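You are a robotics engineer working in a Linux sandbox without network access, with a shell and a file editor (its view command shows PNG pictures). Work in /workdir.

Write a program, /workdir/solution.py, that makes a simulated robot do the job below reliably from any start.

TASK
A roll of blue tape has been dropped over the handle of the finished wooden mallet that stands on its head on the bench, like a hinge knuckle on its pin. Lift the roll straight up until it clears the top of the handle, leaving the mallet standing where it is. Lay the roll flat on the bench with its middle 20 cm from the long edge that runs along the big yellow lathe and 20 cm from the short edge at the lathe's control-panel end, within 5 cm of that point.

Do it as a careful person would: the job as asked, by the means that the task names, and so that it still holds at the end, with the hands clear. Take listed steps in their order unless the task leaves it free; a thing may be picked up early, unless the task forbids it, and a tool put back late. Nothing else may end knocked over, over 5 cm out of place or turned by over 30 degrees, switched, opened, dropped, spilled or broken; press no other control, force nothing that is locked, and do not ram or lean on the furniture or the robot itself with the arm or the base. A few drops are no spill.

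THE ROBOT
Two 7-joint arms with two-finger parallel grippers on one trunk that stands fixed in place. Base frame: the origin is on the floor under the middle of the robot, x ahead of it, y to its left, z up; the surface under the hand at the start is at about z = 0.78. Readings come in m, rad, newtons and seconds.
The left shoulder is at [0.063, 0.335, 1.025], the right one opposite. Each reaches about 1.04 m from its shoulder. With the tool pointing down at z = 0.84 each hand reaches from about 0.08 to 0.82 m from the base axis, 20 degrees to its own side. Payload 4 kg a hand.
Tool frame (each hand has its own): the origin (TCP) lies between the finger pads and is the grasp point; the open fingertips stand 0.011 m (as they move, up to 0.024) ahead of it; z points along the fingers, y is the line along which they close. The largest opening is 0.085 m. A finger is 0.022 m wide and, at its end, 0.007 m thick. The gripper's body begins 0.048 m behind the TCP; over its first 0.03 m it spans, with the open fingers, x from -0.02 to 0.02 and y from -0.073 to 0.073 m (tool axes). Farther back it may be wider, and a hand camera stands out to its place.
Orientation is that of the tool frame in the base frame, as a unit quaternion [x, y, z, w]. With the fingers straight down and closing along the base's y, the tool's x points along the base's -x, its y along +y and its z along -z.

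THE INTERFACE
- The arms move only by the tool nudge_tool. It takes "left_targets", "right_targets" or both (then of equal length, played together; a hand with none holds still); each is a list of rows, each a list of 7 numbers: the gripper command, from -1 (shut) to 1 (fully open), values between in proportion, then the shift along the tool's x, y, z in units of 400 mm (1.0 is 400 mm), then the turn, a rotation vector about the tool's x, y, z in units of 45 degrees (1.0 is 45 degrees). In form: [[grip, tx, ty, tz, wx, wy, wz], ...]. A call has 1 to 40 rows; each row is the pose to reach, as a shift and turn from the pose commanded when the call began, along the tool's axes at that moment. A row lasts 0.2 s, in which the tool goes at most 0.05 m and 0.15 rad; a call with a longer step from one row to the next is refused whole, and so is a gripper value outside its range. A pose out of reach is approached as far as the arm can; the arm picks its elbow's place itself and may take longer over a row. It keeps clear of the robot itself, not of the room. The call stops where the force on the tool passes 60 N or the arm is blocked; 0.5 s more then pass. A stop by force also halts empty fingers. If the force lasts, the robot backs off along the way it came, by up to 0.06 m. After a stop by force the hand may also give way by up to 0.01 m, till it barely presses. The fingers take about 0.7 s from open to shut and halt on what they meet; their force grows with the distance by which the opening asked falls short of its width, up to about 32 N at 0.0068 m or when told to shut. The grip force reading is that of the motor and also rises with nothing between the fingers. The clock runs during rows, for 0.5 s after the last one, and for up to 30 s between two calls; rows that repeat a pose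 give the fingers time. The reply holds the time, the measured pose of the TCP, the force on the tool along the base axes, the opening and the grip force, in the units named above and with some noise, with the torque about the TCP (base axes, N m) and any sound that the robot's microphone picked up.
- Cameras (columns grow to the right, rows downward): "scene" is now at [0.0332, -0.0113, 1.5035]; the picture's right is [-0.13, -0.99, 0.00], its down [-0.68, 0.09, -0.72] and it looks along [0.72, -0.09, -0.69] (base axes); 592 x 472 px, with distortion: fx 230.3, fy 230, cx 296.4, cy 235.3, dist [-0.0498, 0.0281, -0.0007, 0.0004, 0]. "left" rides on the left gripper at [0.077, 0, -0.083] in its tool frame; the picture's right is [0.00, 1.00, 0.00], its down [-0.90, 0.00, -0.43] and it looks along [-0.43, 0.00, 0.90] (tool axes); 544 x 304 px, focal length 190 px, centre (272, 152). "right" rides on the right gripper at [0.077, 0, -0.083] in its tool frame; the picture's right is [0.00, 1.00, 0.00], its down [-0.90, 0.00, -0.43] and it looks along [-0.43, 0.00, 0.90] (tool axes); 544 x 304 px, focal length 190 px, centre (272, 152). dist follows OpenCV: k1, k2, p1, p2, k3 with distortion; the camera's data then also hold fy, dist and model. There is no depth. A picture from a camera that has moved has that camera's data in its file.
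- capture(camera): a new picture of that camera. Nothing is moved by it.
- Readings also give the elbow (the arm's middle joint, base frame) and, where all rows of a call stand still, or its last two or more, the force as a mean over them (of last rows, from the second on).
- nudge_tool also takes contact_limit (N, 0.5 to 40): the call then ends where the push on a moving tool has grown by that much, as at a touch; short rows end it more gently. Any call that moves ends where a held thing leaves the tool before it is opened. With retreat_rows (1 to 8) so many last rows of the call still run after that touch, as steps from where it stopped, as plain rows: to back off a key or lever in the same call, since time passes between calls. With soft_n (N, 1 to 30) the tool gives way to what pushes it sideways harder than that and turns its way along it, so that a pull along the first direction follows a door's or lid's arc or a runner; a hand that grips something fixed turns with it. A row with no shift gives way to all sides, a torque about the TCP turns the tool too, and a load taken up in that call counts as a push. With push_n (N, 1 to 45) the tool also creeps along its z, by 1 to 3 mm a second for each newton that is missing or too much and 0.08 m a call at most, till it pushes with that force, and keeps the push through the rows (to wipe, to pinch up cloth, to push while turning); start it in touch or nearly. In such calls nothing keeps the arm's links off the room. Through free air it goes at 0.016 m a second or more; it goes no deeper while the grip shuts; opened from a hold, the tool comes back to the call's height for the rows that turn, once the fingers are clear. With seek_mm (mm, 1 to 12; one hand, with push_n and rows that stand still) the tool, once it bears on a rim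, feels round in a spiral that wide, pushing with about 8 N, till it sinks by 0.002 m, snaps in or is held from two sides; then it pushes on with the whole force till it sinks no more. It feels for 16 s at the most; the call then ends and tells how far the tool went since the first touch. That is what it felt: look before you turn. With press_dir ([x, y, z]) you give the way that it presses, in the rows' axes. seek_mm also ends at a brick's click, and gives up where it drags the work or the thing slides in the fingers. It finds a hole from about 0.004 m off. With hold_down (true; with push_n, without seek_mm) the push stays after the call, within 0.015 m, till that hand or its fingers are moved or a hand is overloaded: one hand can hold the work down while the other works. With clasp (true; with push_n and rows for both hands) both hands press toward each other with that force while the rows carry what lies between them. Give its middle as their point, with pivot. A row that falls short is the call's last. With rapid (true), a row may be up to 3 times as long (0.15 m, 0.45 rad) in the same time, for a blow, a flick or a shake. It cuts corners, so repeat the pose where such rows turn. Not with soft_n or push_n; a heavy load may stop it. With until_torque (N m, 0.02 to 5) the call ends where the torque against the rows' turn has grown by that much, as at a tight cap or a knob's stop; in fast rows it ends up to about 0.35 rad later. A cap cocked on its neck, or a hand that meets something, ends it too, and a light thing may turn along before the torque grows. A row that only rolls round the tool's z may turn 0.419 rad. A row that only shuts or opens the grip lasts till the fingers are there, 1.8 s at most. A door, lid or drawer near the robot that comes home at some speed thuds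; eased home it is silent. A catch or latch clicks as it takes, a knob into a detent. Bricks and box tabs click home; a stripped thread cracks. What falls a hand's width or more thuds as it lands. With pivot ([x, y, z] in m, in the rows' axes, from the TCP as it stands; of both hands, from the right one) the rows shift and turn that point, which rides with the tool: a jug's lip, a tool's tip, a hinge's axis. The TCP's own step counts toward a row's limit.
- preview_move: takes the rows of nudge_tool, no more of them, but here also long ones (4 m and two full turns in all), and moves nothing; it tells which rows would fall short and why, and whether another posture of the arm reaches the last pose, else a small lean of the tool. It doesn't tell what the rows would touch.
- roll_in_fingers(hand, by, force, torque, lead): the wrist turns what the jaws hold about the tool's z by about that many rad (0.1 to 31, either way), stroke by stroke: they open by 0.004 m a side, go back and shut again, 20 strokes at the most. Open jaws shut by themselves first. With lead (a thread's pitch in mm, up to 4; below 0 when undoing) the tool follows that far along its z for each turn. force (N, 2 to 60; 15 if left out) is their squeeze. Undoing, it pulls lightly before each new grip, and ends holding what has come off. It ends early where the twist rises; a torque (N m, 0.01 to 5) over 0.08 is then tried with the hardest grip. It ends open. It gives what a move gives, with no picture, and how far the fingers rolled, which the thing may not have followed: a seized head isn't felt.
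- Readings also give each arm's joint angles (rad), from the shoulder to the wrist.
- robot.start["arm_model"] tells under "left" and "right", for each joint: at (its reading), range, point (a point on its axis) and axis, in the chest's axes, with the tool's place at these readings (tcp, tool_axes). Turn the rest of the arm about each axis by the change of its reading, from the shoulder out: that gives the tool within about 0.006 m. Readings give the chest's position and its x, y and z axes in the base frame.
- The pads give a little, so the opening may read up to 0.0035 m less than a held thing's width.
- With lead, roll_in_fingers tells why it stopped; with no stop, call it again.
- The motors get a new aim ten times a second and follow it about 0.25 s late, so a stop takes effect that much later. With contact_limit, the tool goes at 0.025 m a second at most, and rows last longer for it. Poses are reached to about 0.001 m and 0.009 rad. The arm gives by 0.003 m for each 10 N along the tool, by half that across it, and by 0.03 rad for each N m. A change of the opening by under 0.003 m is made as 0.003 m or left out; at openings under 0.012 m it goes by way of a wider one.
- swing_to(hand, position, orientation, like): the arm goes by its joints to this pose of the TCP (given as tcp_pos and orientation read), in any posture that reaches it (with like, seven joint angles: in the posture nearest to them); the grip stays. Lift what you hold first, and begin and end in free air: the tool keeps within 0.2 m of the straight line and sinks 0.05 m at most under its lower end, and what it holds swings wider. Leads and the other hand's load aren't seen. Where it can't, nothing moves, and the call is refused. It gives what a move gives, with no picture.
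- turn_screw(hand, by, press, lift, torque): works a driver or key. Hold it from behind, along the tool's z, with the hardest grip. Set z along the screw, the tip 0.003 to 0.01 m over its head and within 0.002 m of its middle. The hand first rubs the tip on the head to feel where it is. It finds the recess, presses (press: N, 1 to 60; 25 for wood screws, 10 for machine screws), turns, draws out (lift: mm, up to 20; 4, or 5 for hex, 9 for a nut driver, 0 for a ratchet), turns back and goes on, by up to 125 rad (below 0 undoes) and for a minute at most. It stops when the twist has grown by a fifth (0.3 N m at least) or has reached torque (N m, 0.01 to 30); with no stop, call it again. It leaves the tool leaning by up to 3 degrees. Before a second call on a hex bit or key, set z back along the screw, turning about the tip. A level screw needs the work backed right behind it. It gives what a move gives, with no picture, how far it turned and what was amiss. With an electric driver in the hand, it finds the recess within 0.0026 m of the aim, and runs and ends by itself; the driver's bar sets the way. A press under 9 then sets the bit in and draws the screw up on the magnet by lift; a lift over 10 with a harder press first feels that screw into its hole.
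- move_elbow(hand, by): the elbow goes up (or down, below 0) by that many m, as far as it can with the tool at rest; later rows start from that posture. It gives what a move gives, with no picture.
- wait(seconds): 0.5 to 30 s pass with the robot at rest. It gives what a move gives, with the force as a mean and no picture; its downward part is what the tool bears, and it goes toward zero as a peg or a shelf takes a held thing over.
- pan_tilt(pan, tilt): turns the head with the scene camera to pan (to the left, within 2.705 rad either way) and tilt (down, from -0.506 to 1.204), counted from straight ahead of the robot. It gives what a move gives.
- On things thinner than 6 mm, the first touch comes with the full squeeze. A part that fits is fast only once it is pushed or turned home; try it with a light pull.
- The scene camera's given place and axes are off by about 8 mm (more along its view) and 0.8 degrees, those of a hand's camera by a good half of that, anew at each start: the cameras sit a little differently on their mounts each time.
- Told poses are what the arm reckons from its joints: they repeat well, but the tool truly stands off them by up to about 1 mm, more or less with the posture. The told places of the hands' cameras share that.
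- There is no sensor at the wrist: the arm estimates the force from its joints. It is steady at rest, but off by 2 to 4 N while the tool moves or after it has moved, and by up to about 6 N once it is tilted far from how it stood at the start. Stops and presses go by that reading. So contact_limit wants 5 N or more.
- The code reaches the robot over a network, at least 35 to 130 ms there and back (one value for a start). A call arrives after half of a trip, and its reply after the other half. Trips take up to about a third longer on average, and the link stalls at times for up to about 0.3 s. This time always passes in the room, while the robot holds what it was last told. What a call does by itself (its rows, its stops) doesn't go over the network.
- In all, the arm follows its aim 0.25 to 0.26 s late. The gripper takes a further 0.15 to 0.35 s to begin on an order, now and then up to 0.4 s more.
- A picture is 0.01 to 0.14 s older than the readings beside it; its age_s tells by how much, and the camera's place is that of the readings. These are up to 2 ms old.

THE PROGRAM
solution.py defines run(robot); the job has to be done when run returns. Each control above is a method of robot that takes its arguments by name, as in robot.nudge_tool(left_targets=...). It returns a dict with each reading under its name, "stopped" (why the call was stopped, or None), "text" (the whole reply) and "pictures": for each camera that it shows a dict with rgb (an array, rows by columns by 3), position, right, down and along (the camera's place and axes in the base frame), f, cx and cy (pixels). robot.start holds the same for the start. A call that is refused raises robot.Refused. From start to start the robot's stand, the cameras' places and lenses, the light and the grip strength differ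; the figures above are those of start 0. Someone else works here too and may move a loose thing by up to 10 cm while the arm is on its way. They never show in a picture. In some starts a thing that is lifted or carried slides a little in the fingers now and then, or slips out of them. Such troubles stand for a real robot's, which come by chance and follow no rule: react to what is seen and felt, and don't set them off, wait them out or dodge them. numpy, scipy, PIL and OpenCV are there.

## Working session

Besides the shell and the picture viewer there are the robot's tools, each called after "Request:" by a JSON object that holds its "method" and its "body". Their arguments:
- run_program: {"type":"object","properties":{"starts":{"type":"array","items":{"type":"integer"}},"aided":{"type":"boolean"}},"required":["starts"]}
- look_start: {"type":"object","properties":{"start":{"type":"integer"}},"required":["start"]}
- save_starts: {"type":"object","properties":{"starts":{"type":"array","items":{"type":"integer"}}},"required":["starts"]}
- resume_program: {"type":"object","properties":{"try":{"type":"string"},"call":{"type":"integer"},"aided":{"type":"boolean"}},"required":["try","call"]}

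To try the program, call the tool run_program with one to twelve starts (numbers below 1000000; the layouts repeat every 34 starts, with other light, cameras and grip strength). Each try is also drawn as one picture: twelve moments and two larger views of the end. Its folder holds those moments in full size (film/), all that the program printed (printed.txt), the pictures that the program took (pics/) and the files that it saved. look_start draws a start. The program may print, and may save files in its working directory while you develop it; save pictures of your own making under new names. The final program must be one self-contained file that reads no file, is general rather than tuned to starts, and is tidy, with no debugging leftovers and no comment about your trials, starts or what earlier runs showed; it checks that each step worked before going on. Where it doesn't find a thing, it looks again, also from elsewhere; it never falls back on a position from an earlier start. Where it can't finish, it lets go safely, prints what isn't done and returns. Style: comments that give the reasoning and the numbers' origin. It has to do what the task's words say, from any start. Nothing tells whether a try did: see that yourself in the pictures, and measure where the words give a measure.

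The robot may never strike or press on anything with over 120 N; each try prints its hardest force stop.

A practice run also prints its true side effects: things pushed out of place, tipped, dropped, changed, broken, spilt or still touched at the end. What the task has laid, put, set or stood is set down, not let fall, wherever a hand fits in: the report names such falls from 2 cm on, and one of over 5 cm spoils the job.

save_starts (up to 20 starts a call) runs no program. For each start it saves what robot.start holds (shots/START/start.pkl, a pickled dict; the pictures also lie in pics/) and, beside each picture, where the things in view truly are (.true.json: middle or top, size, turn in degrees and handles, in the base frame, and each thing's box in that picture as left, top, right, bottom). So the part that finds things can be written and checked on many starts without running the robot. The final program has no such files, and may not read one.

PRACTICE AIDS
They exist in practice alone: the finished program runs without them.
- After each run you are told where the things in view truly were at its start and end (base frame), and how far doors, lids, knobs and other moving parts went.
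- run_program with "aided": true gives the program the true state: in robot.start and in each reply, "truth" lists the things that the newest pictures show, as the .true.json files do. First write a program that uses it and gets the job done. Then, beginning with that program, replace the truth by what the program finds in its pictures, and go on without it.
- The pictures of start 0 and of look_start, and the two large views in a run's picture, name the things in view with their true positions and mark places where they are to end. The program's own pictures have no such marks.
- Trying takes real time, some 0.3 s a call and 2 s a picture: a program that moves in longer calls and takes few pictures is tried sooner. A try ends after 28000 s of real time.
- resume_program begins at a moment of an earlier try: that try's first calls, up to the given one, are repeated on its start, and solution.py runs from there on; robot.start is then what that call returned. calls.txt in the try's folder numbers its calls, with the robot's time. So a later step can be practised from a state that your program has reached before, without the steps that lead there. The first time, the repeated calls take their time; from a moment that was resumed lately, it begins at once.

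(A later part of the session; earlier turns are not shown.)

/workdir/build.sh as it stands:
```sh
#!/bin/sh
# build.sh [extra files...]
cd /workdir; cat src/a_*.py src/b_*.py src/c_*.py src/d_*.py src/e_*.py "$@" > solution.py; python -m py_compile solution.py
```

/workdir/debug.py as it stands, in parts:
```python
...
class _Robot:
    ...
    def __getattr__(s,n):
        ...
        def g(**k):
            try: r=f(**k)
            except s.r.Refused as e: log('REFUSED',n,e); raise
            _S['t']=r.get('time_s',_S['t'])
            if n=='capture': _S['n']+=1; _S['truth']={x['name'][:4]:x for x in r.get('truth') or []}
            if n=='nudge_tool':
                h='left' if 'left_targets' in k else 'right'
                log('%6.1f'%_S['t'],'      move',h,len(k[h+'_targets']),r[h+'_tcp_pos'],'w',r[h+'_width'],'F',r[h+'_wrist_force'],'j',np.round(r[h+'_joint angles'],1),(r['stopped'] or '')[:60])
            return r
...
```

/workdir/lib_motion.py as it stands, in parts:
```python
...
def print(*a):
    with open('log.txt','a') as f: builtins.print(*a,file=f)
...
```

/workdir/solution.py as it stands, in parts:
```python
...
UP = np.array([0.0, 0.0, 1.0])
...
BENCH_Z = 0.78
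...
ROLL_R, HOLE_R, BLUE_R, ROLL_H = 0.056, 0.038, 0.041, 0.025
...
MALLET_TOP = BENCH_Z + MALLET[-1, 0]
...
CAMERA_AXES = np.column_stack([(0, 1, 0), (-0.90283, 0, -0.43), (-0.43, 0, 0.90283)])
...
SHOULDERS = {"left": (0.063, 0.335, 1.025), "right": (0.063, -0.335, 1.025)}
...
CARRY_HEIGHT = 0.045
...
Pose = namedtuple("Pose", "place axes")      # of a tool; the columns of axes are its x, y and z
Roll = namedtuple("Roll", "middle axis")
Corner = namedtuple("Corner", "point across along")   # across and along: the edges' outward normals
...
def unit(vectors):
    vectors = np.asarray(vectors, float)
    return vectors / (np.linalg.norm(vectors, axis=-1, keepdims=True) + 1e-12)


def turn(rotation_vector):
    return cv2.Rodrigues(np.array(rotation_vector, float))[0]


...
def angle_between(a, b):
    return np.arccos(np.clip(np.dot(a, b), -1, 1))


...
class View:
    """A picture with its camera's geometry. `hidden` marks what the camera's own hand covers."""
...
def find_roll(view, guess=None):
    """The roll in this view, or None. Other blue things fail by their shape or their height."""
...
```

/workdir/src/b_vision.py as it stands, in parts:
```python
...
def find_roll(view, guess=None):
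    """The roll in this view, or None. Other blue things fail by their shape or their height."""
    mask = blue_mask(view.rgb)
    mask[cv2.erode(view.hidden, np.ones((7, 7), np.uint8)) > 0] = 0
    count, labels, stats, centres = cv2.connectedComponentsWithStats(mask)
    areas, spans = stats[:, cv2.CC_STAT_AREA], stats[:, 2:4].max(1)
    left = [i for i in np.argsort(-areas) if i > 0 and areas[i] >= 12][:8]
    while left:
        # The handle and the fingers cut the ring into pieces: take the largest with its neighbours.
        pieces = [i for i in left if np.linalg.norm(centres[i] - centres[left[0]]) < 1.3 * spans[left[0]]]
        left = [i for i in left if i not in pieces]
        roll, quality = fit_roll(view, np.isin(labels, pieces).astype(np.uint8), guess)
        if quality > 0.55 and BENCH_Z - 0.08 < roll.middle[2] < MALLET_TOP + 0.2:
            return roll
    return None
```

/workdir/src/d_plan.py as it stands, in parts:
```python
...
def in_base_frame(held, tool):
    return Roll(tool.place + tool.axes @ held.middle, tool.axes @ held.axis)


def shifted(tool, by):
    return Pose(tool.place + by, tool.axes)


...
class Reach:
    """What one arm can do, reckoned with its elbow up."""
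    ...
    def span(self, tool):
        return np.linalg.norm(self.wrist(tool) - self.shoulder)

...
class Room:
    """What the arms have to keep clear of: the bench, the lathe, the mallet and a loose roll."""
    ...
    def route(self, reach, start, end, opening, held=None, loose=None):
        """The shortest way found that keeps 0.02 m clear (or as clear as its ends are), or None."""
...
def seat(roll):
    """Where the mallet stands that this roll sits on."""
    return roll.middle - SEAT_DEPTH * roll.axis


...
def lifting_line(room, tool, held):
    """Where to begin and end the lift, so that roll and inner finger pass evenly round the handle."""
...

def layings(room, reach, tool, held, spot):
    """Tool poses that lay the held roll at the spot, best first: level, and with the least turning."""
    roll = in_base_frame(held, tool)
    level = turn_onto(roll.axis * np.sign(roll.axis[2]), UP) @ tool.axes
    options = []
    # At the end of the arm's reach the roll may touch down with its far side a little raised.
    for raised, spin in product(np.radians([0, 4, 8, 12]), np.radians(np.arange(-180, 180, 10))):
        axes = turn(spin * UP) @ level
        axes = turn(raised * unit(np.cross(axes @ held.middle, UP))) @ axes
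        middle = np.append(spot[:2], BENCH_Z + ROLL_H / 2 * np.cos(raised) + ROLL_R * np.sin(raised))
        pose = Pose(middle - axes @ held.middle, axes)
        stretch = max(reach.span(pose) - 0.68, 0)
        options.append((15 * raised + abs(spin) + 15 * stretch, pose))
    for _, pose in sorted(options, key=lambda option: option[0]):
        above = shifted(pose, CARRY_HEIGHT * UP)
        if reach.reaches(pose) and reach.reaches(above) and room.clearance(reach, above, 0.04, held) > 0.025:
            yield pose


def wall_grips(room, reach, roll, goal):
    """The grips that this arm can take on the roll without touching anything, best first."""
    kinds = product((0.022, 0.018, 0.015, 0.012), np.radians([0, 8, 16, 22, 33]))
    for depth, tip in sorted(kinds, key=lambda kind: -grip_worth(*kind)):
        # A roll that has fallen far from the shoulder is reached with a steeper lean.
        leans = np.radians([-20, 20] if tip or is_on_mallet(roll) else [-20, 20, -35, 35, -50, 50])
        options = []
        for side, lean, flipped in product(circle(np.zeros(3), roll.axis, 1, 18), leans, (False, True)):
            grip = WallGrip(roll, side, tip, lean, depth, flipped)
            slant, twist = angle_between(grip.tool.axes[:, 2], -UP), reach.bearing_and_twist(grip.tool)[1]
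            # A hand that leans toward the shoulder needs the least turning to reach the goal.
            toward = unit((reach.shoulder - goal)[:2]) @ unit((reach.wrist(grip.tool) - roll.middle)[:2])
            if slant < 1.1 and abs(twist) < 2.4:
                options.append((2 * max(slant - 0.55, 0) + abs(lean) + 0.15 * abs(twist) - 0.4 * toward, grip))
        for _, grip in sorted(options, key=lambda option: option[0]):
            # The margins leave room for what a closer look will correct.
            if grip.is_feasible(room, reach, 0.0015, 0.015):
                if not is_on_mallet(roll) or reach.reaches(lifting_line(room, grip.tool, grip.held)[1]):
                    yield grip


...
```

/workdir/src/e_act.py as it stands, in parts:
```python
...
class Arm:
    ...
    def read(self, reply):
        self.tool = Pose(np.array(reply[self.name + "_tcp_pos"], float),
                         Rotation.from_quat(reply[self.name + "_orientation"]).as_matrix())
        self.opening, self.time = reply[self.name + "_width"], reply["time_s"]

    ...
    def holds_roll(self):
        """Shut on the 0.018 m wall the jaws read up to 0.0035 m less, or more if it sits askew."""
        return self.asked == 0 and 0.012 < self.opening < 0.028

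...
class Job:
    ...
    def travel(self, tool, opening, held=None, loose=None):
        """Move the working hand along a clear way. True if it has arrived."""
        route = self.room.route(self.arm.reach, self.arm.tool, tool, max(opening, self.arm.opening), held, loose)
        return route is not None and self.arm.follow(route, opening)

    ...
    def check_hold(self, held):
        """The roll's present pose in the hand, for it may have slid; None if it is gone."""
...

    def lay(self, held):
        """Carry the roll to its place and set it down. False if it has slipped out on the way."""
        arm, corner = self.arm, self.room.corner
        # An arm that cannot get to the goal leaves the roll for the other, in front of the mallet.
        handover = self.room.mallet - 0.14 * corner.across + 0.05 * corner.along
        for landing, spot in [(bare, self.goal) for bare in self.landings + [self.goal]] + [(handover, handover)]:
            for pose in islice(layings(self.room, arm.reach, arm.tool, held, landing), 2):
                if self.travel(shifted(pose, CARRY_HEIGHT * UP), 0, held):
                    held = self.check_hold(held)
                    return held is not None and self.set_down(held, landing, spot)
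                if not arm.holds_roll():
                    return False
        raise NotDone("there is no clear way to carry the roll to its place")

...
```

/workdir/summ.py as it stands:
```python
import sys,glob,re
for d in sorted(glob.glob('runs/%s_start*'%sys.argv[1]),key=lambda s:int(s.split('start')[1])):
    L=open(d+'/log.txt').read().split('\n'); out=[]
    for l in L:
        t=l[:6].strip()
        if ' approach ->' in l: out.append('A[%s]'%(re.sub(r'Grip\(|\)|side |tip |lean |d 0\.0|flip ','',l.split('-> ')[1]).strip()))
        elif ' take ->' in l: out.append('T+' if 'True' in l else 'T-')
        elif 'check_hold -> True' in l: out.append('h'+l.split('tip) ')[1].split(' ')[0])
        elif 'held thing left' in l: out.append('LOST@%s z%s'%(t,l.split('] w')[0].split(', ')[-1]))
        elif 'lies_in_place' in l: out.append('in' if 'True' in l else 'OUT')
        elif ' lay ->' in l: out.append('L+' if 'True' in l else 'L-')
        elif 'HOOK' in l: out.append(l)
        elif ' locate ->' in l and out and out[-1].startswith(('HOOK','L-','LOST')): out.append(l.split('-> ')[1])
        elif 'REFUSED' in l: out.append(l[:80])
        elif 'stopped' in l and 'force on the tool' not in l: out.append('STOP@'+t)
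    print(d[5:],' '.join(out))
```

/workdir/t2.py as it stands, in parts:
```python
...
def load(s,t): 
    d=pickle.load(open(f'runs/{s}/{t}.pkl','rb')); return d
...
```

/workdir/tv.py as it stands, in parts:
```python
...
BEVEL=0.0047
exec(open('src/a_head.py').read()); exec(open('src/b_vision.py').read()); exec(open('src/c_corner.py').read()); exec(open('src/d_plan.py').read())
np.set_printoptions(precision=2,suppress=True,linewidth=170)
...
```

View /workdir/pics/m222.png

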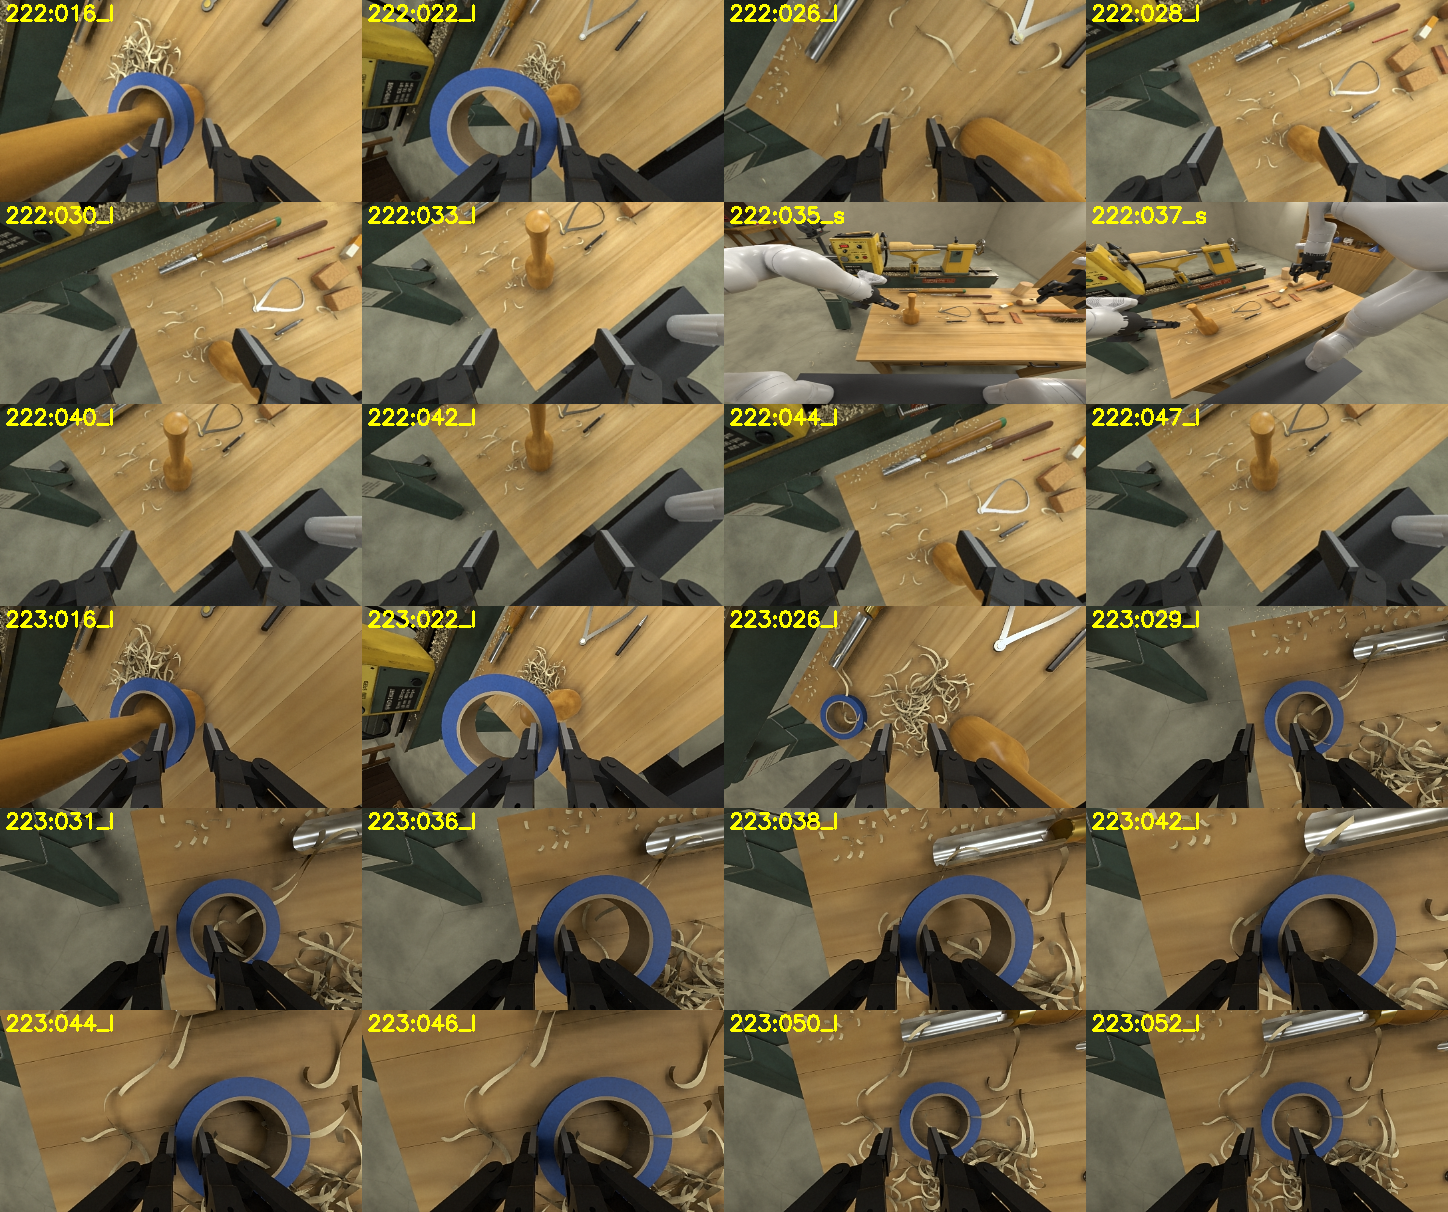

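View /workdir/runs/018_start222/film.png

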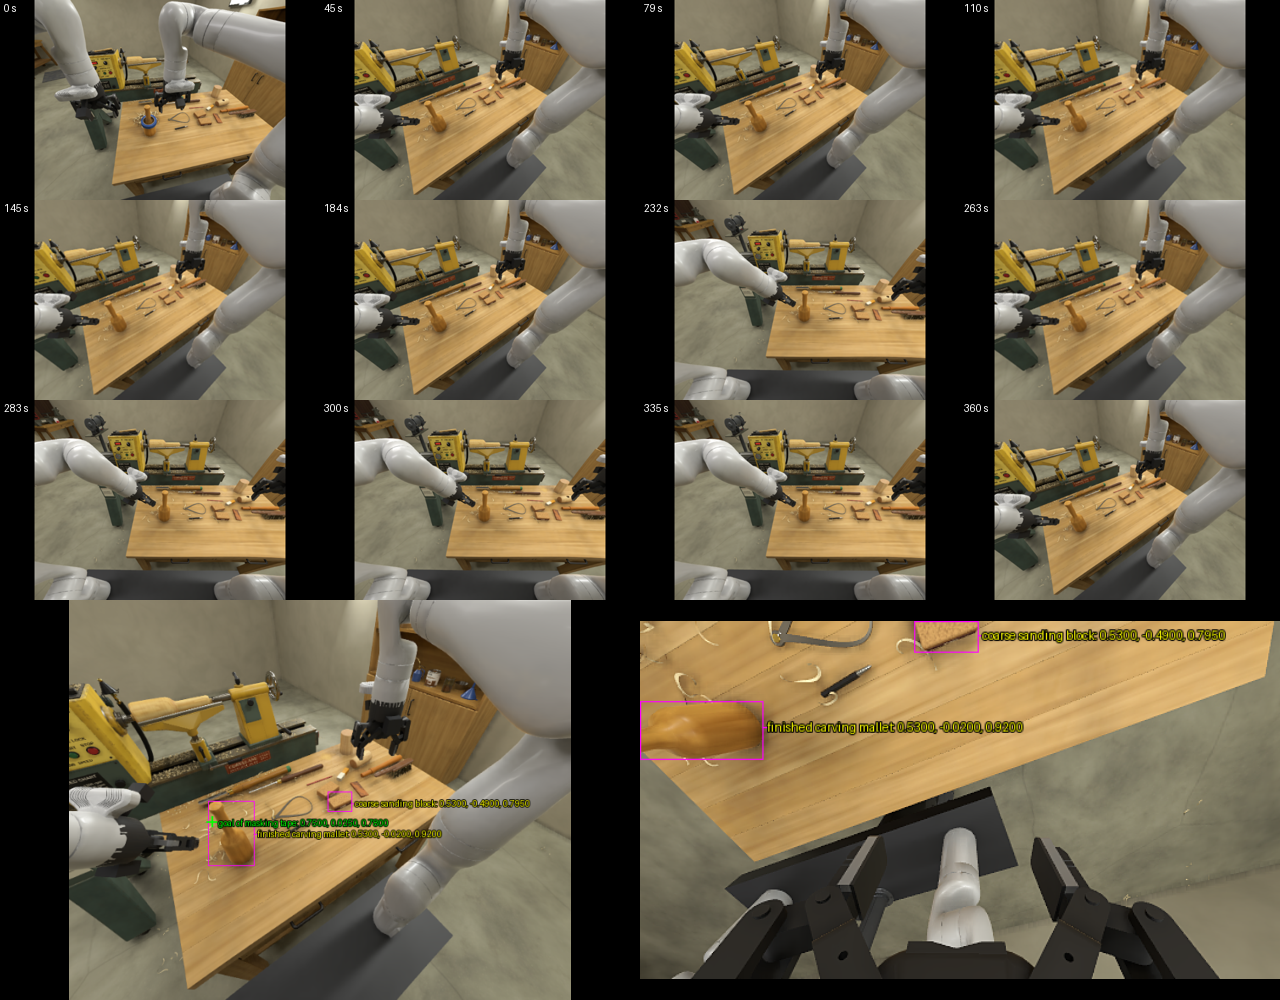

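```bash
cd /workdir && cat > t20.py <<'E'
import json,glob,cv2,numpy as np,sys
import solution as S
np.set_printoptions(precision=3,suppress=True)
def view(f):
    d=json.load(open(f[:-4]+'.json')); d['rgb']=cv2.imread(f)[...,::-1]; return S.View(d)
if __name__=='__main__':
    print('false find',S.find_roll(view('runs/018_start222/pics/037_scene.png')))
    for d in ('017_start101','017_start107','018_start218','018_start222','018_start223'):
        for f in sorted(glob.glob(f'runs/{d}/pics/*_left.png'))[6:10]:
            v=view(f); A=v.axes@S.CAMERA_AXES.T; tcp=v.eye-A@S.CAMERA_PLACE
            r=S.find_roll(v); print(d,f[-12:-9],'tcp',tcp,'y',A[:,1],r and (r.middle,r.axis))
E
python t20.py; python - <<'E'
import cv2,numpy as np
ims=[]
for f,(x,y) in (('017_start109/pics/088',(355,185)),('017_start101/pics/036',(200,190)),('018_start223/pics/036',(365,195)),('018_start223/pics/022',(205,190)),('018_start222/pics/022',(195,190)),('018_start223/pics/044',(365,195))):
    im=cv2.imread(f'runs/{f}_left.png'); im=cv2.copyMakeBorder(im,0,40,0,0,0)[y-115:y+115,x-115:x+115]; ims.append(cv2.resize(im,None,fx=2.2,fy=2.2,interpolation=cv2.INTER_CUBIC))
cv2.imwrite('pics/tabs.png',np.vstack([np.hstack(ims[:3]),np.hstack(ims[3:])]))
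E
cat tab.py | head -40
```

```text
false find Roll(middle=array([ 1.494, -2.33 ,  0.845]), axis=array([-0.972,  0.041,  0.233]))
017_start101 016 tcp [ 0.528 -0.053  0.95 ] y [-0.709 -0.598 -0.374] (array([ 0.58 , -0.02 ,  0.914]), array([-0.014, -0.004,  1.   ]))
017_start101 022 tcp [ 0.53  -0.042  1.128] y [-0.708 -0.597 -0.379] (array([ 0.573, -0.015,  1.125]), array([-0.401, -0.142,  0.905]))
017_start101 026 tcp [0.749 0.015 0.935] y [-0.933 -0.309 -0.184] (array([0.808, 0.002, 0.797]), array([-0.021, -0.009,  1.   ]))
017_start101 028 tcp [ 0.777 -0.031  0.881] y [-0.498 -0.867  0.001] (array([0.807, 0.003, 0.797]), array([-0.003, -0.002,  1.   ]))
017_start107 016 tcp [ 0.529 -0.105  0.948] y [-0.711 -0.599 -0.369] (array([ 0.581, -0.073,  0.909]), array([-0.014, -0.017,  1.   ]))
017_start107 022 tcp [ 0.532 -0.093  1.127] y [-0.71  -0.595 -0.376] (array([ 0.575, -0.067,  1.121]), array([-0.337, -0.166,  0.927]))
017_start107 026 tcp [ 0.757 -0.019  0.935] y [-0.758 -0.615 -0.217] (array([0.778, 0.001, 0.794]), array([-0.006, -0.013,  1.   ]))
017_start107 028 tcp [ 0.75  -0.033  0.881] y [-0.502 -0.865  0.004] (array([ 0.78 , -0.   ,  0.794]), array([0.005, 0.001, 1.   ]))
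018_start218 016 tcp [ 0.479 -0.055  0.95 ] y [-0.711 -0.594 -0.376] (array([ 0.533, -0.023,  0.91 ]), array([-0.003, -0.006,  1.   ]))
018_start218 022 tcp [ 0.483 -0.044  1.127] y [-0.705 -0.599 -0.38 ] (array([ 0.534, -0.022,  1.101]), array([-0.165,  0.179,  0.97 ]))
018_start218 024 tcp [ 0.482 -0.043  1.143] y [-0.705 -0.599 -0.379] (array([ 0.534, -0.021,  1.117]), array([-0.166,  0.18 ,  0.969]))
018_start218 028 tcp [ 0.739 -0.001  0.866] y [-0.848 -0.393 -0.357] (array([0.804, 0.029, 0.793]), array([-0.003, -0.005,  1.   ]))
018_start222 016 tcp [ 0.477 -0.054  0.949] y [-0.709 -0.597 -0.376] (array([ 0.525, -0.022,  0.916]), array([-0.009, -0.01 ,  1.   ]))
018_start222 022 tcp [ 0.48  -0.042  1.128] y [-0.711 -0.593 -0.378] (array([ 0.519, -0.017,  1.13 ]), array([-0.345, -0.174,  0.922]))
018_start222 026 tcp [0.698 0.023 0.936] y [-0.778 -0.628 -0.004] None
018_start222 028 tcp [0.633 0.055 1.129] y [-0.443 -0.896 -0.003] None
018_start223 016 tcp [ 0.528 -0.057  0.95 ] y [-0.714 -0.594 -0.371] (array([ 0.576, -0.026,  0.914]), array([-0.002, -0.002,  1.   ]))
018_start223 022 tcp [ 0.531 -0.044  1.127] y [-0.712 -0.593 -0.377] (array([ 0.571, -0.02 ,  1.12 ]), array([-0.295, -0.163,  0.942]))
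018_start223 026 tcp [0.716 0.007 0.989] y [-0.769 -0.628 -0.124] (array([0.841, 0.14 , 0.797]), array([-0.   , -0.007,  1.   ]))
018_start223 029 tcp [0.847 0.191 0.883] y [-0.174 -0.985 -0.   ] (array([0.845, 0.138, 0.799]), array([0.006, 0.004, 1.   ]))
import json,pickle,numpy as np,cv2
for s in range(34):
    t=json.load(open(f'shots/{s}/pics/000_scene.true.json'))['things']
    d=pickle.load(open(f'shots/{s}/start.pkl','rb'))
    print(s,[ (x['name'][:7],x.get('centre',x.get('top')),x['yaw'],x['size']) for x in t], d['head pan, tilt'] if 'head pan, tilt' in d else None, d['left_tcp_pos'],d['right_tcp_pos'])
for k,rng in enumerate([range(0,12),range(12,24),range(24,34)]):
    ims=[cv2.imread(f'shots/{s}/pics/000_scene.png') for s in rng]
    while len(ims)<12: ims.append(ims[0]*0)
    cv2.imwrite(f'pics/sheet{k}.png',np.vstack([np.hstack(ims[i:i+4]) for i in range(0,12,4)]))
```

View /workdir/pics/tabs.png

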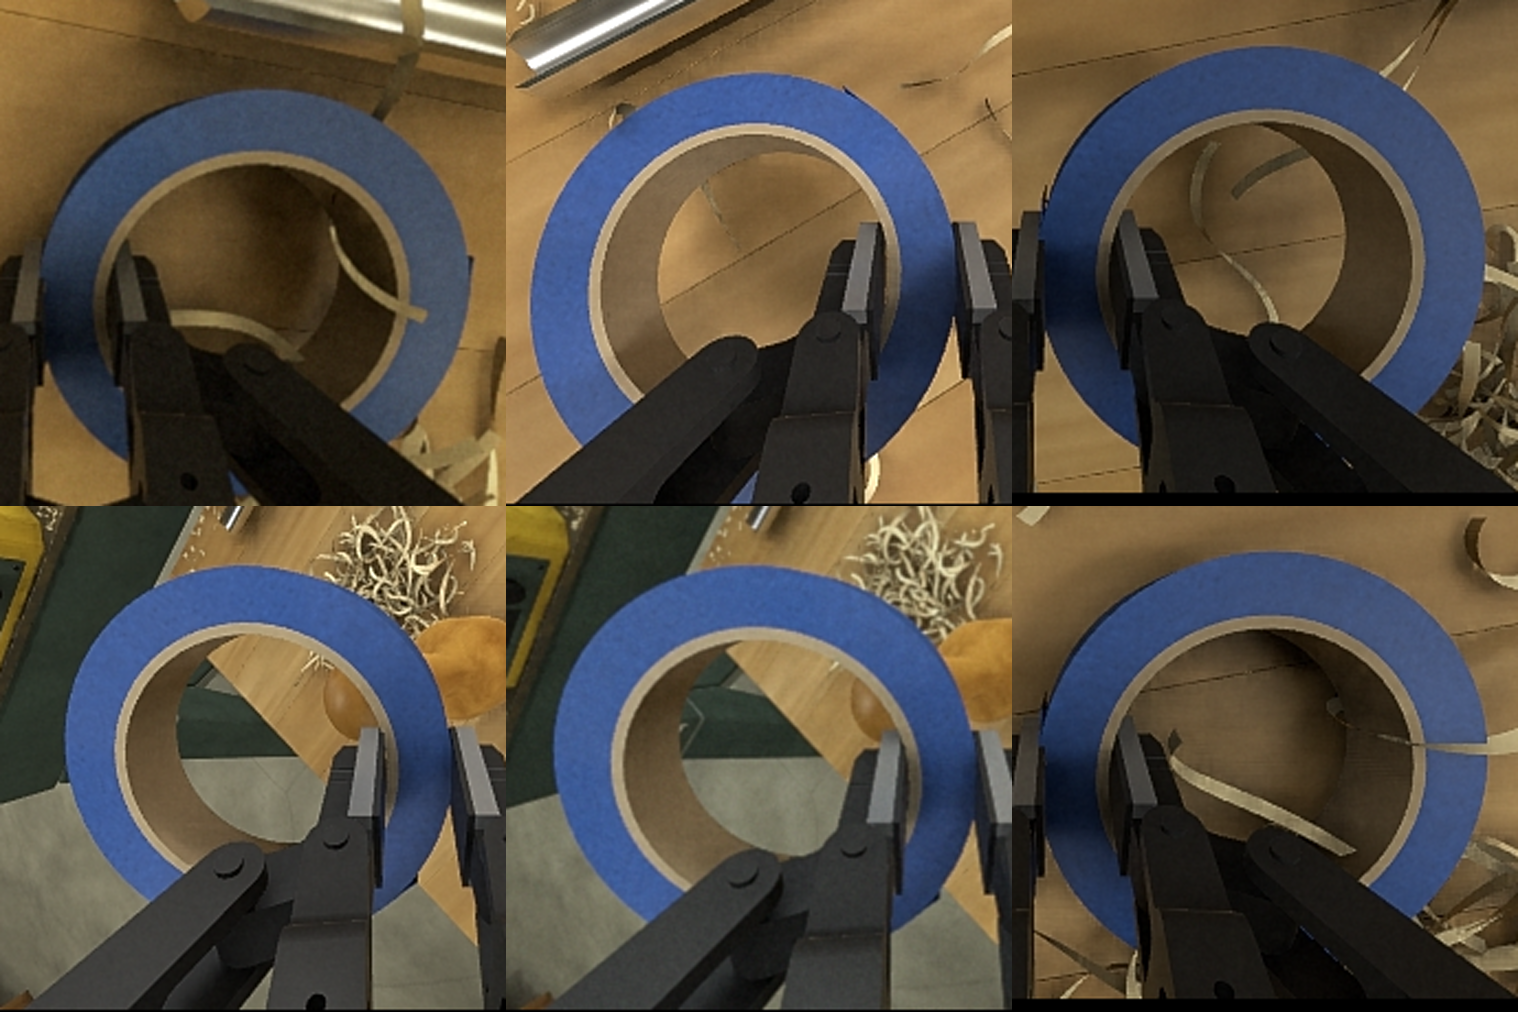

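```bash
cd /workdir && cp -r src src_v1 && cp solution.py solution_v1.py && cat > rep.py <<'E'
def rep(path, old, new):
    s=open(path).read()
    assert s.count(old)==1, (path, old, s.count(old))
    open(path,'w').write(s.replace(old,new))
E
python - <<'E'
from rep import rep
rep('src/b_vision.py','''Other blue things fail by their shape or their height."""''','''Other blue things fail by their shape or their place."""''')
rep('src/b_vision.py','''        if quality > 0.55 and BENCH_Z - 0.08 < roll.middle[2] < MALLET_TOP + 0.2:
''','''        # The hands get no further than 1.3 m from the base axis.
        if quality > 0.55 and BENCH_Z - 0.08 < roll.middle[2] < MALLET_TOP + 0.2 and np.hypot(*roll.middle[:2]) < 1.3:
''')
rep('src/d_plan.py','''def layings(room, reach, tool, held, spot):''','''def raised(tool, held, angle):
    """The tool turned about its TCP so that the held roll's free side rises by this angle."""
    return Pose(tool.place, turn(angle * unit(np.cross(tool.axes @ held.middle, UP))) @ tool.axes)


def descent(start, end, held):
    """Stops on the way down from above the handle to the level pose at the end.

    The roll's weight hangs beside the grip, so should it slip, its free side swings down and it
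    turns on as it falls. With that side raised, the more the higher it is, it lands on its face.
    """
    if start.place[2] < end.place[2] + 0.1:
        return []
    # 0.1 m aside, the roll is past the handle's knob.
    aside = start.place + 0.1 * unit((end.place - start.place) * (1, 1, 0))
    return [raised(Pose(aside, end.axes), held, np.radians(45)),
            raised(shifted(end, 0.02 * UP), held, np.radians(22))]


def layings(room, reach, tool, held, spot):''')
rep('src/d_plan.py','''    # At the end of the arm's reach the roll may touch down with its far side a little raised.
    for raised, spin in product(np.radians([0, 4, 8, 12]), np.radians(np.arange(-180, 180, 10))):
        axes = turn(spin * UP) @ level
        axes = turn(raised * unit(np.cross(axes @ held.middle, UP))) @ axes
        middle = np.append(spot[:2], BENCH_Z + ROLL_H / 2 * np.cos(raised) + ROLL_R * np.sin(raised))
        pose = Pose(middle - axes @ held.middle, axes)
        stretch = max(reach.span(pose) - 0.68, 0)
        options.append((15 * raised + abs(spin) + 15 * stretch, pose))
''','''    # At the end of the arm's reach the roll may touch down with its free side a little raised.
    for tilt, spin in product(np.radians([0, 4, 8, 12]), np.radians(np.arange(-180, 180, 10))):
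        axes = raised(Pose(spot, turn(spin * UP) @ level), held, tilt).axes
        middle = np.append(spot[:2], BENCH_Z + ROLL_H / 2 * np.cos(tilt) + ROLL_R * np.sin(tilt))
        pose = Pose(middle - axes @ held.middle, axes)
        stretch = max(reach.span(pose) - 0.68, 0)
        options.append((15 * tilt + abs(spin) + 15 * stretch, pose))
''')
rep('src/d_plan.py','''            if slant < 1.1 and abs(twist) < 2.4:
                options.append((2 * max(slant - 0.55, 0) + abs(lean) + 0.15 * abs(twist) - 0.4 * toward, grip))
''','''            # A roll that slips tumbles toward its free side, which had better not face the bench's end.
            inward = side @ room.corner.along
            if slant < 1.1 and abs(twist) < 2.4:
                cost = 2 * max(slant - 0.55, 0) + abs(lean) + 0.15 * abs(twist) - 0.4 * toward - 0.2 * inward
                options.append((cost, grip))
''')
rep('src/e_act.py','''                if self.travel(shifted(pose, CARRY_HEIGHT * UP), 0, held):
                    held = self.check_hold(held)
''','''                if self.carry(shifted(pose, CARRY_HEIGHT * UP), held):
                    held = self.check_hold(held)
''')
rep('src/e_act.py','''    def lay(self, held):''','''    def carry(self, end, held):
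        """True if the hand has arrived. A stop to which there is no clear way is left out."""
        for stop in descent(self.arm.tool, end, held):
            self.travel(stop, 0, held)
            if not self.arm.holds_roll():
                return False
        return self.travel(end, 0, held)

    def lay(self, held):''')
E
./build.sh && cat > t21.py <<'E'
import numpy as np,time
from solution import *
np.set_printoptions(precision=3,suppress=True)
reach=Reach(SHOULDERS['left'])
for mx,my in product((.53,.58),(-.07,-.02)):
    roll=Roll(np.array([mx,my,.91]),UP); goal=np.array([mx+.22,my+.045,.78])
    room=Room(Corner(goal+(.2,.2,0),np.array([1.,0,0]),np.array([0,1.,0])),seat(roll))
    g=next(wall_grips(room,reach,roll,goal)); print(mx,my,'side',np.degrees(np.arctan2(*g.choice[0][1::-1])).round(),np.degrees(g.choice[1:3]),g.choice[3:])
    low,high=lifting_line(room,g.tool,g.held)
    for off in ((0,0),(.05,0),(.05,.04),(.04,-.04)):
        p=next(layings(room,reach,high,g.held,goal+(*off,0)),None)
        if p is None: print('  no laying',off); continue
        end=shifted(p,CARRY_HEIGHT*UP); cur=high; out=[]
        for st in descent(high,end,g.held)+[end]:
            t=time.time(); r=room.route(reach,cur,st,.02,g.held); out.append((r and len(r),round(time.time()-t,2),round(reach.span(st),3)))
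            if r: cur=st
        print('  ',off,'free',np.degrees(np.arctan2(*(end.axes@g.held.middle)[1::-1])).round(),'tilt',np.degrees(angle_between(in_base_frame(g.held,end).axis,UP)).round(),[(a,b,float(c)) for a,b,c in out])
E
python t21.py
```

```text
0.53 -0.07 side 80.0 [22. 20.] (0.015, False)
   (0, 0) free -92.0 tilt 0.0 [(4, 0.02, 0.565), (6, 0.02, 0.628), (4, 0.02, 0.666)]
   (0.05, 0) free -92.0 tilt 0.0 [(5, 0.02, 0.566), (7, 0.02, 0.675), (4, 0.02, 0.711)]
   (0.05, 0.04) free -92.0 tilt 0.0 [(4, 0.02, 0.561), (7, 0.02, 0.665), (4, 0.02, 0.695)]
   (0.04, -0.04) free -92.0 tilt 0.0 [(4, 0.02, 0.57), (7, 0.02, 0.678), (4, 0.02, 0.719)]
0.53 -0.02 side 80.0 [22. 20.] (0.015, False)
   (0, 0) free -92.0 tilt 0.0 [(4, 0.01, 0.557), (6, 0.02, 0.615), (4, 0.02, 0.646)]
   (0.05, 0) free -92.0 tilt 0.0 [(5, 0.02, 0.558), (7, 0.02, 0.663), (4, 0.02, 0.691)]
   (0.05, 0.04) free -92.0 tilt 0.0 [(4, 0.01, 0.554), (7, 0.02, 0.656), (4, 0.02, 0.678)]
   (0.04, -0.04) free -92.0 tilt 0.0 [(4, 0.01, 0.561), (7, 0.02, 0.663), (4, 0.02, 0.698)]
0.58 -0.07 side 80.0 [22. 20.] (0.015, False)
   (0, 0) free -92.0 tilt 0.0 [(4, 0.01, 0.607), (6, 0.02, 0.675), (4, 0.02, 0.711)]
   (0.05, 0) free -82.0 tilt 12.0 [(8, 0.02, 0.545), (7, 0.02, 0.675), (4, 0.02, 0.721)]
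   (0.05, 0.04) free -82.0 tilt 8.0 [(7, 0.02, 0.552), (7, 0.02, 0.674), (4, 0.02, 0.718)]
   (0.04, -0.04) free -72.0 tilt 12.0 [(9, 0.02, 0.523), (7, 0.02, 0.651), (4, 0.02, 0.72)]
0.58 -0.02 side 100.0 [22. 20.] (0.015, False)
   (0, 0) free -72.0 tilt 0.0 [(4, 0.01, 0.533), (6, 0.02, 0.623), (4, 0.02, 0.692)]
   (0.05, 0) free -72.0 tilt 8.0 [(6, 0.02, 0.505), (7, 0.02, 0.647), (4, 0.02, 0.709)]
   (0.05, 0.04) free -82.0 tilt 0.0 [(5, 0.02, 0.551), (7, 0.02, 0.68), (4, 0.02, 0.722)]
   (0.04, -0.04) free -72.0 tilt 8.0 [(6, 0.02, 0.509), (7, 0.02, 0.648), (4, 0.02, 0.714)]
```

```bash
cd /workdir && python - <<'E'
from rep import rep
rep('debug.py',"'j',np.round(r[h+'_joint angles'],1),","'j',np.round(r[h+'_joint angles'],1),'y',Rotation.from_quat(r[h+'_orientation']).as_matrix()[:,1].round(2),")
rep('summ.py',"out.append('LOST@%s z%s'%(t,l.split('] w')[0].split(', ')[-1]))","out.append('LOST@%s [%s] y[%s]'%(t,l.split('] w')[0].split('[')[-1],l.split(' y [')[1].split(']')[0]))")
E
./build.sh debug.py
```

```text
(no output)
```

Request:
{"method": "run_program", "body": {"starts": [101,107,218,222,223], "aided": true}}

```text
start 101: the program ran to its end; ended at 65 s after 48 calls; force stops 0; side effects: none; picture: runs/019_start101/film.png
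truly, at the start (base frame, m): masking tape middle [0.58, -0.02, 0.91], turned -90.0 degrees; turning bench top [0.76, -0.395, 0.78], turned -90.0 degrees; finished carving mallet middle [0.58, -0.02, 0.92], turned -90.0 degrees
truly, at the end (base frame, m): masking tape middle [0.801, 0.028, 0.792], turned -93.0 degrees; turning bench top [0.76, -0.395, 0.78], turned -90.0 degrees; finished carving mallet middle [0.58, -0.02, 0.92], turned -90.0 degrees; tool rest lock lever middle [1.034, -0.05, 0.981], turned to 0.0 degrees (shut 0.0, open 90.0); tool rest middle [1.106, -0.047, 1.098], turned to 0.0 degrees (shut -25.0, open 25.0); tool rest post middle [1.093, -0.05, 0.993], slid to -0.0 (shut -0.024, open 0.025); stop button middle [1.084, 0.282, 1.085], slid to -0.0 (shut 0.0, open 0.004); banjo lock lever middle [1.023, -0.14, 0.895], turned to -0.0 degrees (shut 0.0, open 50.0)
truly, parts that move: tool rest lock lever turns from 0 (shut) to 90 (open) degrees: 0 at the start, 0 to 0 on the way, 0 at the end; tool rest turns from -25 (shut) to 25 (open) degrees: 0 at the start, 0 to 0 on the way, 0 at the end; tool rest post slides from -24 (shut) to 25 (open) mm: -0 at the start, -0 to -0 on the way, -0 at the end; direction knob turns from -30 (shut) to 30 (open) degrees: -30 at the start, -30 to -30 on the way, -30 at the end; stop button slides from 0 (shut) to 4 (open) mm: -0 at the start, -0 to -0 on the way, -0 at the end; banjo lock lever turns from 0 (shut) to 50 (open) degrees: -0 at the start, -0 to -0 on the way, -0 at the end; caliper leg turns from 0 (shut) to 45 (open) degrees: 0 at the start, 0 to 0 on the way, 0 at the end; left bench drawer slides from 0 (shut) to 340 (open) mm: 0 at the start, 0 to 0 on the way, 0 at the end
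The roll has slipped from the fingers; looking for it.
The roll lies flat at its place.

start 107: the program ran to its end; ended at 55 s after 38 calls; force stops 0; side effects: none; picture: runs/019_start107/film.png
truly, at the start (base frame, m): masking tape middle [0.58, -0.07, 0.91], turned -90.0 degrees; turning bench top [0.76, -0.445, 0.78], turned -90.0 degrees; finished carving mallet middle [0.58, -0.07, 0.92], turned -90.0 degrees; centre punch middle [0.567, -0.328, 0.786], turned -86.0 degrees
truly, at the end (base frame, m): masking tape middle [0.798, -0.027, 0.793], turned -47.0 degrees; turning bench top [0.76, -0.445, 0.78], turned -90.0 degrees; finished carving mallet middle [0.58, -0.07, 0.92], turned -90.0 degrees; tool rest lock lever middle [1.034, -0.1, 0.981], turned to 0.0 degrees (shut 0.0, open 90.0); tool rest middle [1.106, -0.097, 1.098], turned to -0.0 degrees (shut -25.0, open 25.0); tool rest post middle [1.093, -0.1, 0.993], slid to -0.0 (shut -0.024, open 0.025); stop button middle [1.084, 0.232, 1.085], slid to -0.0 (shut 0.0, open 0.004); banjo lock lever middle [1.023, -0.19, 0.895], turned to -0.0 degrees (shut 0.0, open 50.0)
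truly, parts that move: tool rest lock lever turns from 0 (shut) to 90 (open) degrees: 0 at the start, 0 to 0 on the way, 0 at the end; tool rest turns from -25 (shut) to 25 (open) degrees: 0 at the start, 0 to 0 on the way, -0 at the end; tool rest post slides from -24 (shut) to 25 (open) mm: -0 at the start, -0 to -0 on the way, -0 at the end; direction knob turns from -30 (shut) to 30 (open) degrees: -30 at the start, -30 to -30 on the way, -30 at the end; stop button slides from 0 (shut) to 4 (open) mm: -0 at the start, -0 to -0 on the way, -0 at the end; banjo lock lever turns from 0 (shut) to 50 (open) degrees: -0 at the start, -0 to -0 on the way, -0 at the end; start button slides from 0 (shut) to 4 (open) mm: -0 at the start, -0 to -0 on the way, -0 at the end; caliper leg turns from 0 (shut) to 45 (open) degrees: 0 at the start, 0 to 0 on the way, 0 at the end
The roll lies flat at its place.

start 218: the program ran to its end; ended at 55 s after 38 calls; force stops 0; side effects: none; picture: runs/019_start218/film.png
truly, at the start (base frame, m): masking tape middle [0.53, -0.02, 0.91], turned -90.0 degrees; turning bench top [0.71, -0.395, 0.78], turned -90.0 degrees; finished carving mallet middle [0.53, -0.02, 0.92], turned -90.0 degrees
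truly, at the end (base frame, m): masking tape middle [0.747, 0.027, 0.792], turned -91.0 degrees; turning bench top [0.71, -0.395, 0.78], turned -90.0 degrees; finished carving mallet middle [0.53, -0.02, 0.92], turned -90.0 degrees; tool rest lock lever middle [0.984, -0.05, 0.981], turned to 0.0 degrees (shut 0.0, open 90.0); tool rest middle [1.056, -0.047, 1.098], turned to 0.0 degrees (shut -25.0, open 25.0); tool rest post middle [1.043, -0.05, 0.993], slid to -0.0 (shut -0.024, open 0.025); stop button middle [1.034, 0.282, 1.085], slid to -0.0 (shut 0.0, open 0.004); banjo lock lever middle [0.973, -0.14, 0.895], turned to -0.0 degrees (shut 0.0, open 50.0); coarse sanding block middle [0.53, -0.49, 0.795], turned -94.0 degrees
truly, parts that move: tool rest lock lever turns from 0 (shut) to 90 (open) degrees: 0 at the start, 0 to 0 on the way, 0 at the end; tool rest turns from -25 (shut) to 25 (open) degrees: 0 at the start, 0 to 0 on the way, 0 at the end; tool rest post slides from -24 (shut) to 25 (open) mm: -0 at the start, -0 to -0 on the way, -0 at the end; banjo lock lever turns from 0 (shut) to 50 (open) degrees: -0 at the start, -0 to -0 on the way, -0 at the end; caliper leg turns from 0 (shut) to 45 (open) degrees: 0 at the start, 0 to 0 on the way, 0 at the end; left bench drawer slides from 0 (shut) to 340 (open) mm: 0 at the start, 0 to 0 on the way, 0 at the end; tool rest banjo slides from -30 (shut) to 70 (open) mm: -0 at the start, -0 to -0 on the way, -0 at the end; stop button slides from 0 (shut) to 4 (open) mm: -0 at the start, -0 to -0 on the way, -0 at the end
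The roll lies flat at its place.

start 222: the program ran to its end; ended at 52 s after 38 calls; force stops 0; side effects: none; picture: runs/019_start222/film.png
truly, at the start (base frame, m): masking tape middle [0.53, -0.02, 0.91], turned -90.0 degrees; turning bench top [0.71, -0.395, 0.78], turned -90.0 degrees; finished carving mallet middle [0.53, -0.02, 0.92], turned -90.0 degrees
truly, at the end (base frame, m): masking tape middle [0.748, 0.029, 0.792], turned -91.0 degrees; turning bench top [0.71, -0.395, 0.78], turned -90.0 degrees; finished carving mallet middle [0.53, -0.02, 0.92], turned -90.0 degrees; tool rest lock lever middle [0.984, -0.05, 0.981], turned to 0.0 degrees (shut 0.0, open 90.0); tool rest middle [1.056, -0.047, 1.098], turned to 0.0 degrees (shut -25.0, open 25.0); tool rest post middle [1.043, -0.05, 0.993], slid to -0.0 (shut -0.024, open 0.025); direction knob middle [1.018, 0.292, 1.187], turned to -30.0 degrees (shut -30.0, open 30.0); stop button middle [1.034, 0.282, 1.085], slid to -0.0 (shut 0.0, open 0.004); banjo lock lever middle [0.973, -0.14, 0.895], turned to -0.0 degrees (shut 0.0, open 50.0); coarse sanding block middle [0.53, -0.49, 0.795], turned -94.0 degrees; start button middle [1.034, 0.335, 1.085], slid to -0.0 (shut 0.0, open 0.004)
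truly, parts that move: tool rest lock lever turns from 0 (shut) to 90 (open) degrees: 0 at the start, 0 to 0 on the way, 0 at the end; tool rest turns from -25 (shut) to 25 (open) degrees: 0 at the start, 0 to 0 on the way, 0 at the end; tool rest post slides from -24 (shut) to 25 (open) mm: -0 at the start, -0 to -0 on the way, -0 at the end; direction knob turns from -30 (shut) to 30 (open) degrees: -30 at the start, -30 to -30 on the way, -30 at the end; stop button slides from 0 (shut) to 4 (open) mm: -0 at the start, -0 to -0 on the way, -0 at the end; banjo lock lever turns from 0 (shut) to 50 (open) degrees: -0 at the start, -0 to -0 on the way, -0 at the end; start button slides from 0 (shut) to 4 (open) mm: -0 at the start, -0 to -0 on the way, -0 at the end; caliper leg turns from 0 (shut) to 45 (open) degrees: 0 at the start, 0 to 0 on the way, 0 at the end
The roll lies flat at its place.

start 223: the program ran to its end; ended at 54 s after 38 calls; force stops 0; side effects: none; picture: runs/019_start223/film.png
truly, at the start (base frame, m): masking tape middle [0.58, -0.02, 0.91], turned -90.0 degrees; turning bench top [0.76, -0.395, 0.78], turned -90.0 degrees; finished carving mallet middle [0.58, -0.02, 0.92], turned -90.0 degrees
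truly, at the end (base frame, m): masking tape middle [0.799, 0.027, 0.792], turned -90.0 degrees; turning bench top [0.76, -0.395, 0.78], turned -90.0 degrees; finished carving mallet middle [0.58, -0.02, 0.92], turned -90.0 degrees; tool rest lock lever middle [1.034, -0.05, 0.981], turned to 0.0 degrees (shut 0.0, open 90.0); tool rest middle [1.106, -0.047, 1.098], turned to -0.0 degrees (shut -25.0, open 25.0); tool rest post middle [1.093, -0.05, 0.993], slid to -0.0 (shut -0.024, open 0.025); banjo lock lever middle [1.023, -0.14, 0.895], turned to -0.0 degrees (shut 0.0, open 50.0); stop button middle [1.084, 0.282, 1.085], slid to -0.0 (shut 0.0, open 0.004)
truly, parts that move: tool rest lock lever turns from 0 (shut) to 90 (open) degrees: 0 at the start, 0 to 0 on the way, 0 at the end; tool rest turns from -25 (shut) to 25 (open) degrees: 0 at the start, 0 to 0 on the way, -0 at the end; tool rest post slides from -24 (shut) to 25 (open) mm: -0 at the start, -0 to -0 on the way, -0 at the end; direction knob turns from -30 (shut) to 30 (open) degrees: -30 at the start, -30 to -30 on the way, -30 at the end; stop button slides from 0 (shut) to 4 (open) mm: -0 at the start, -0 to -0 on the way, -0 at the end; banjo lock lever turns from 0 (shut) to 50 (open) degrees: -0 at the start, -0 to -0 on the way, -0 at the end; caliper leg turns from 0 (shut) to 45 (open) degrees: 0 at the start, 0 to 0 on the way, 0 at the end; left bench drawer slides from 0 (shut) to 340 (open) mm: 0 at the start, 0 to 0 on the way, 0 at the end
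The roll lies flat at its place.
```

```bash
cd /workdir; python summ.py 019
```

```text
019_start101 A[100 22 20 15 0] T+ LOST@29.3 [0.5584, 0.0325, 0.9911] y[ 0.16 -0.91  0.38] Roll([ 0.5756 -0.0195  0.9101] tilt 7.6)  A[120 8 20 15 0] T+ h9.4 h9.4 h9.1 h8.9 h8.9 L+ in in in
019_start107 A[80 22 20 15 0] T+ h11.5 h12.0 h12.2 h12.1 h12.1 L+ in in in
019_start218 A[80 22 20 15 0] T+ h11.3 h11.4 h11.7 h11.5 h11.6 L+ in in in
019_start222 A[80 22 20 15 0] T+ h12.4 h12.2 h12.5 h12.3 h12.4 L+ in in in
019_start223 A[100 22 20 15 0] T+ h11.6 h11.8 h11.9 h11.8 h11.8 L+ in in in
```

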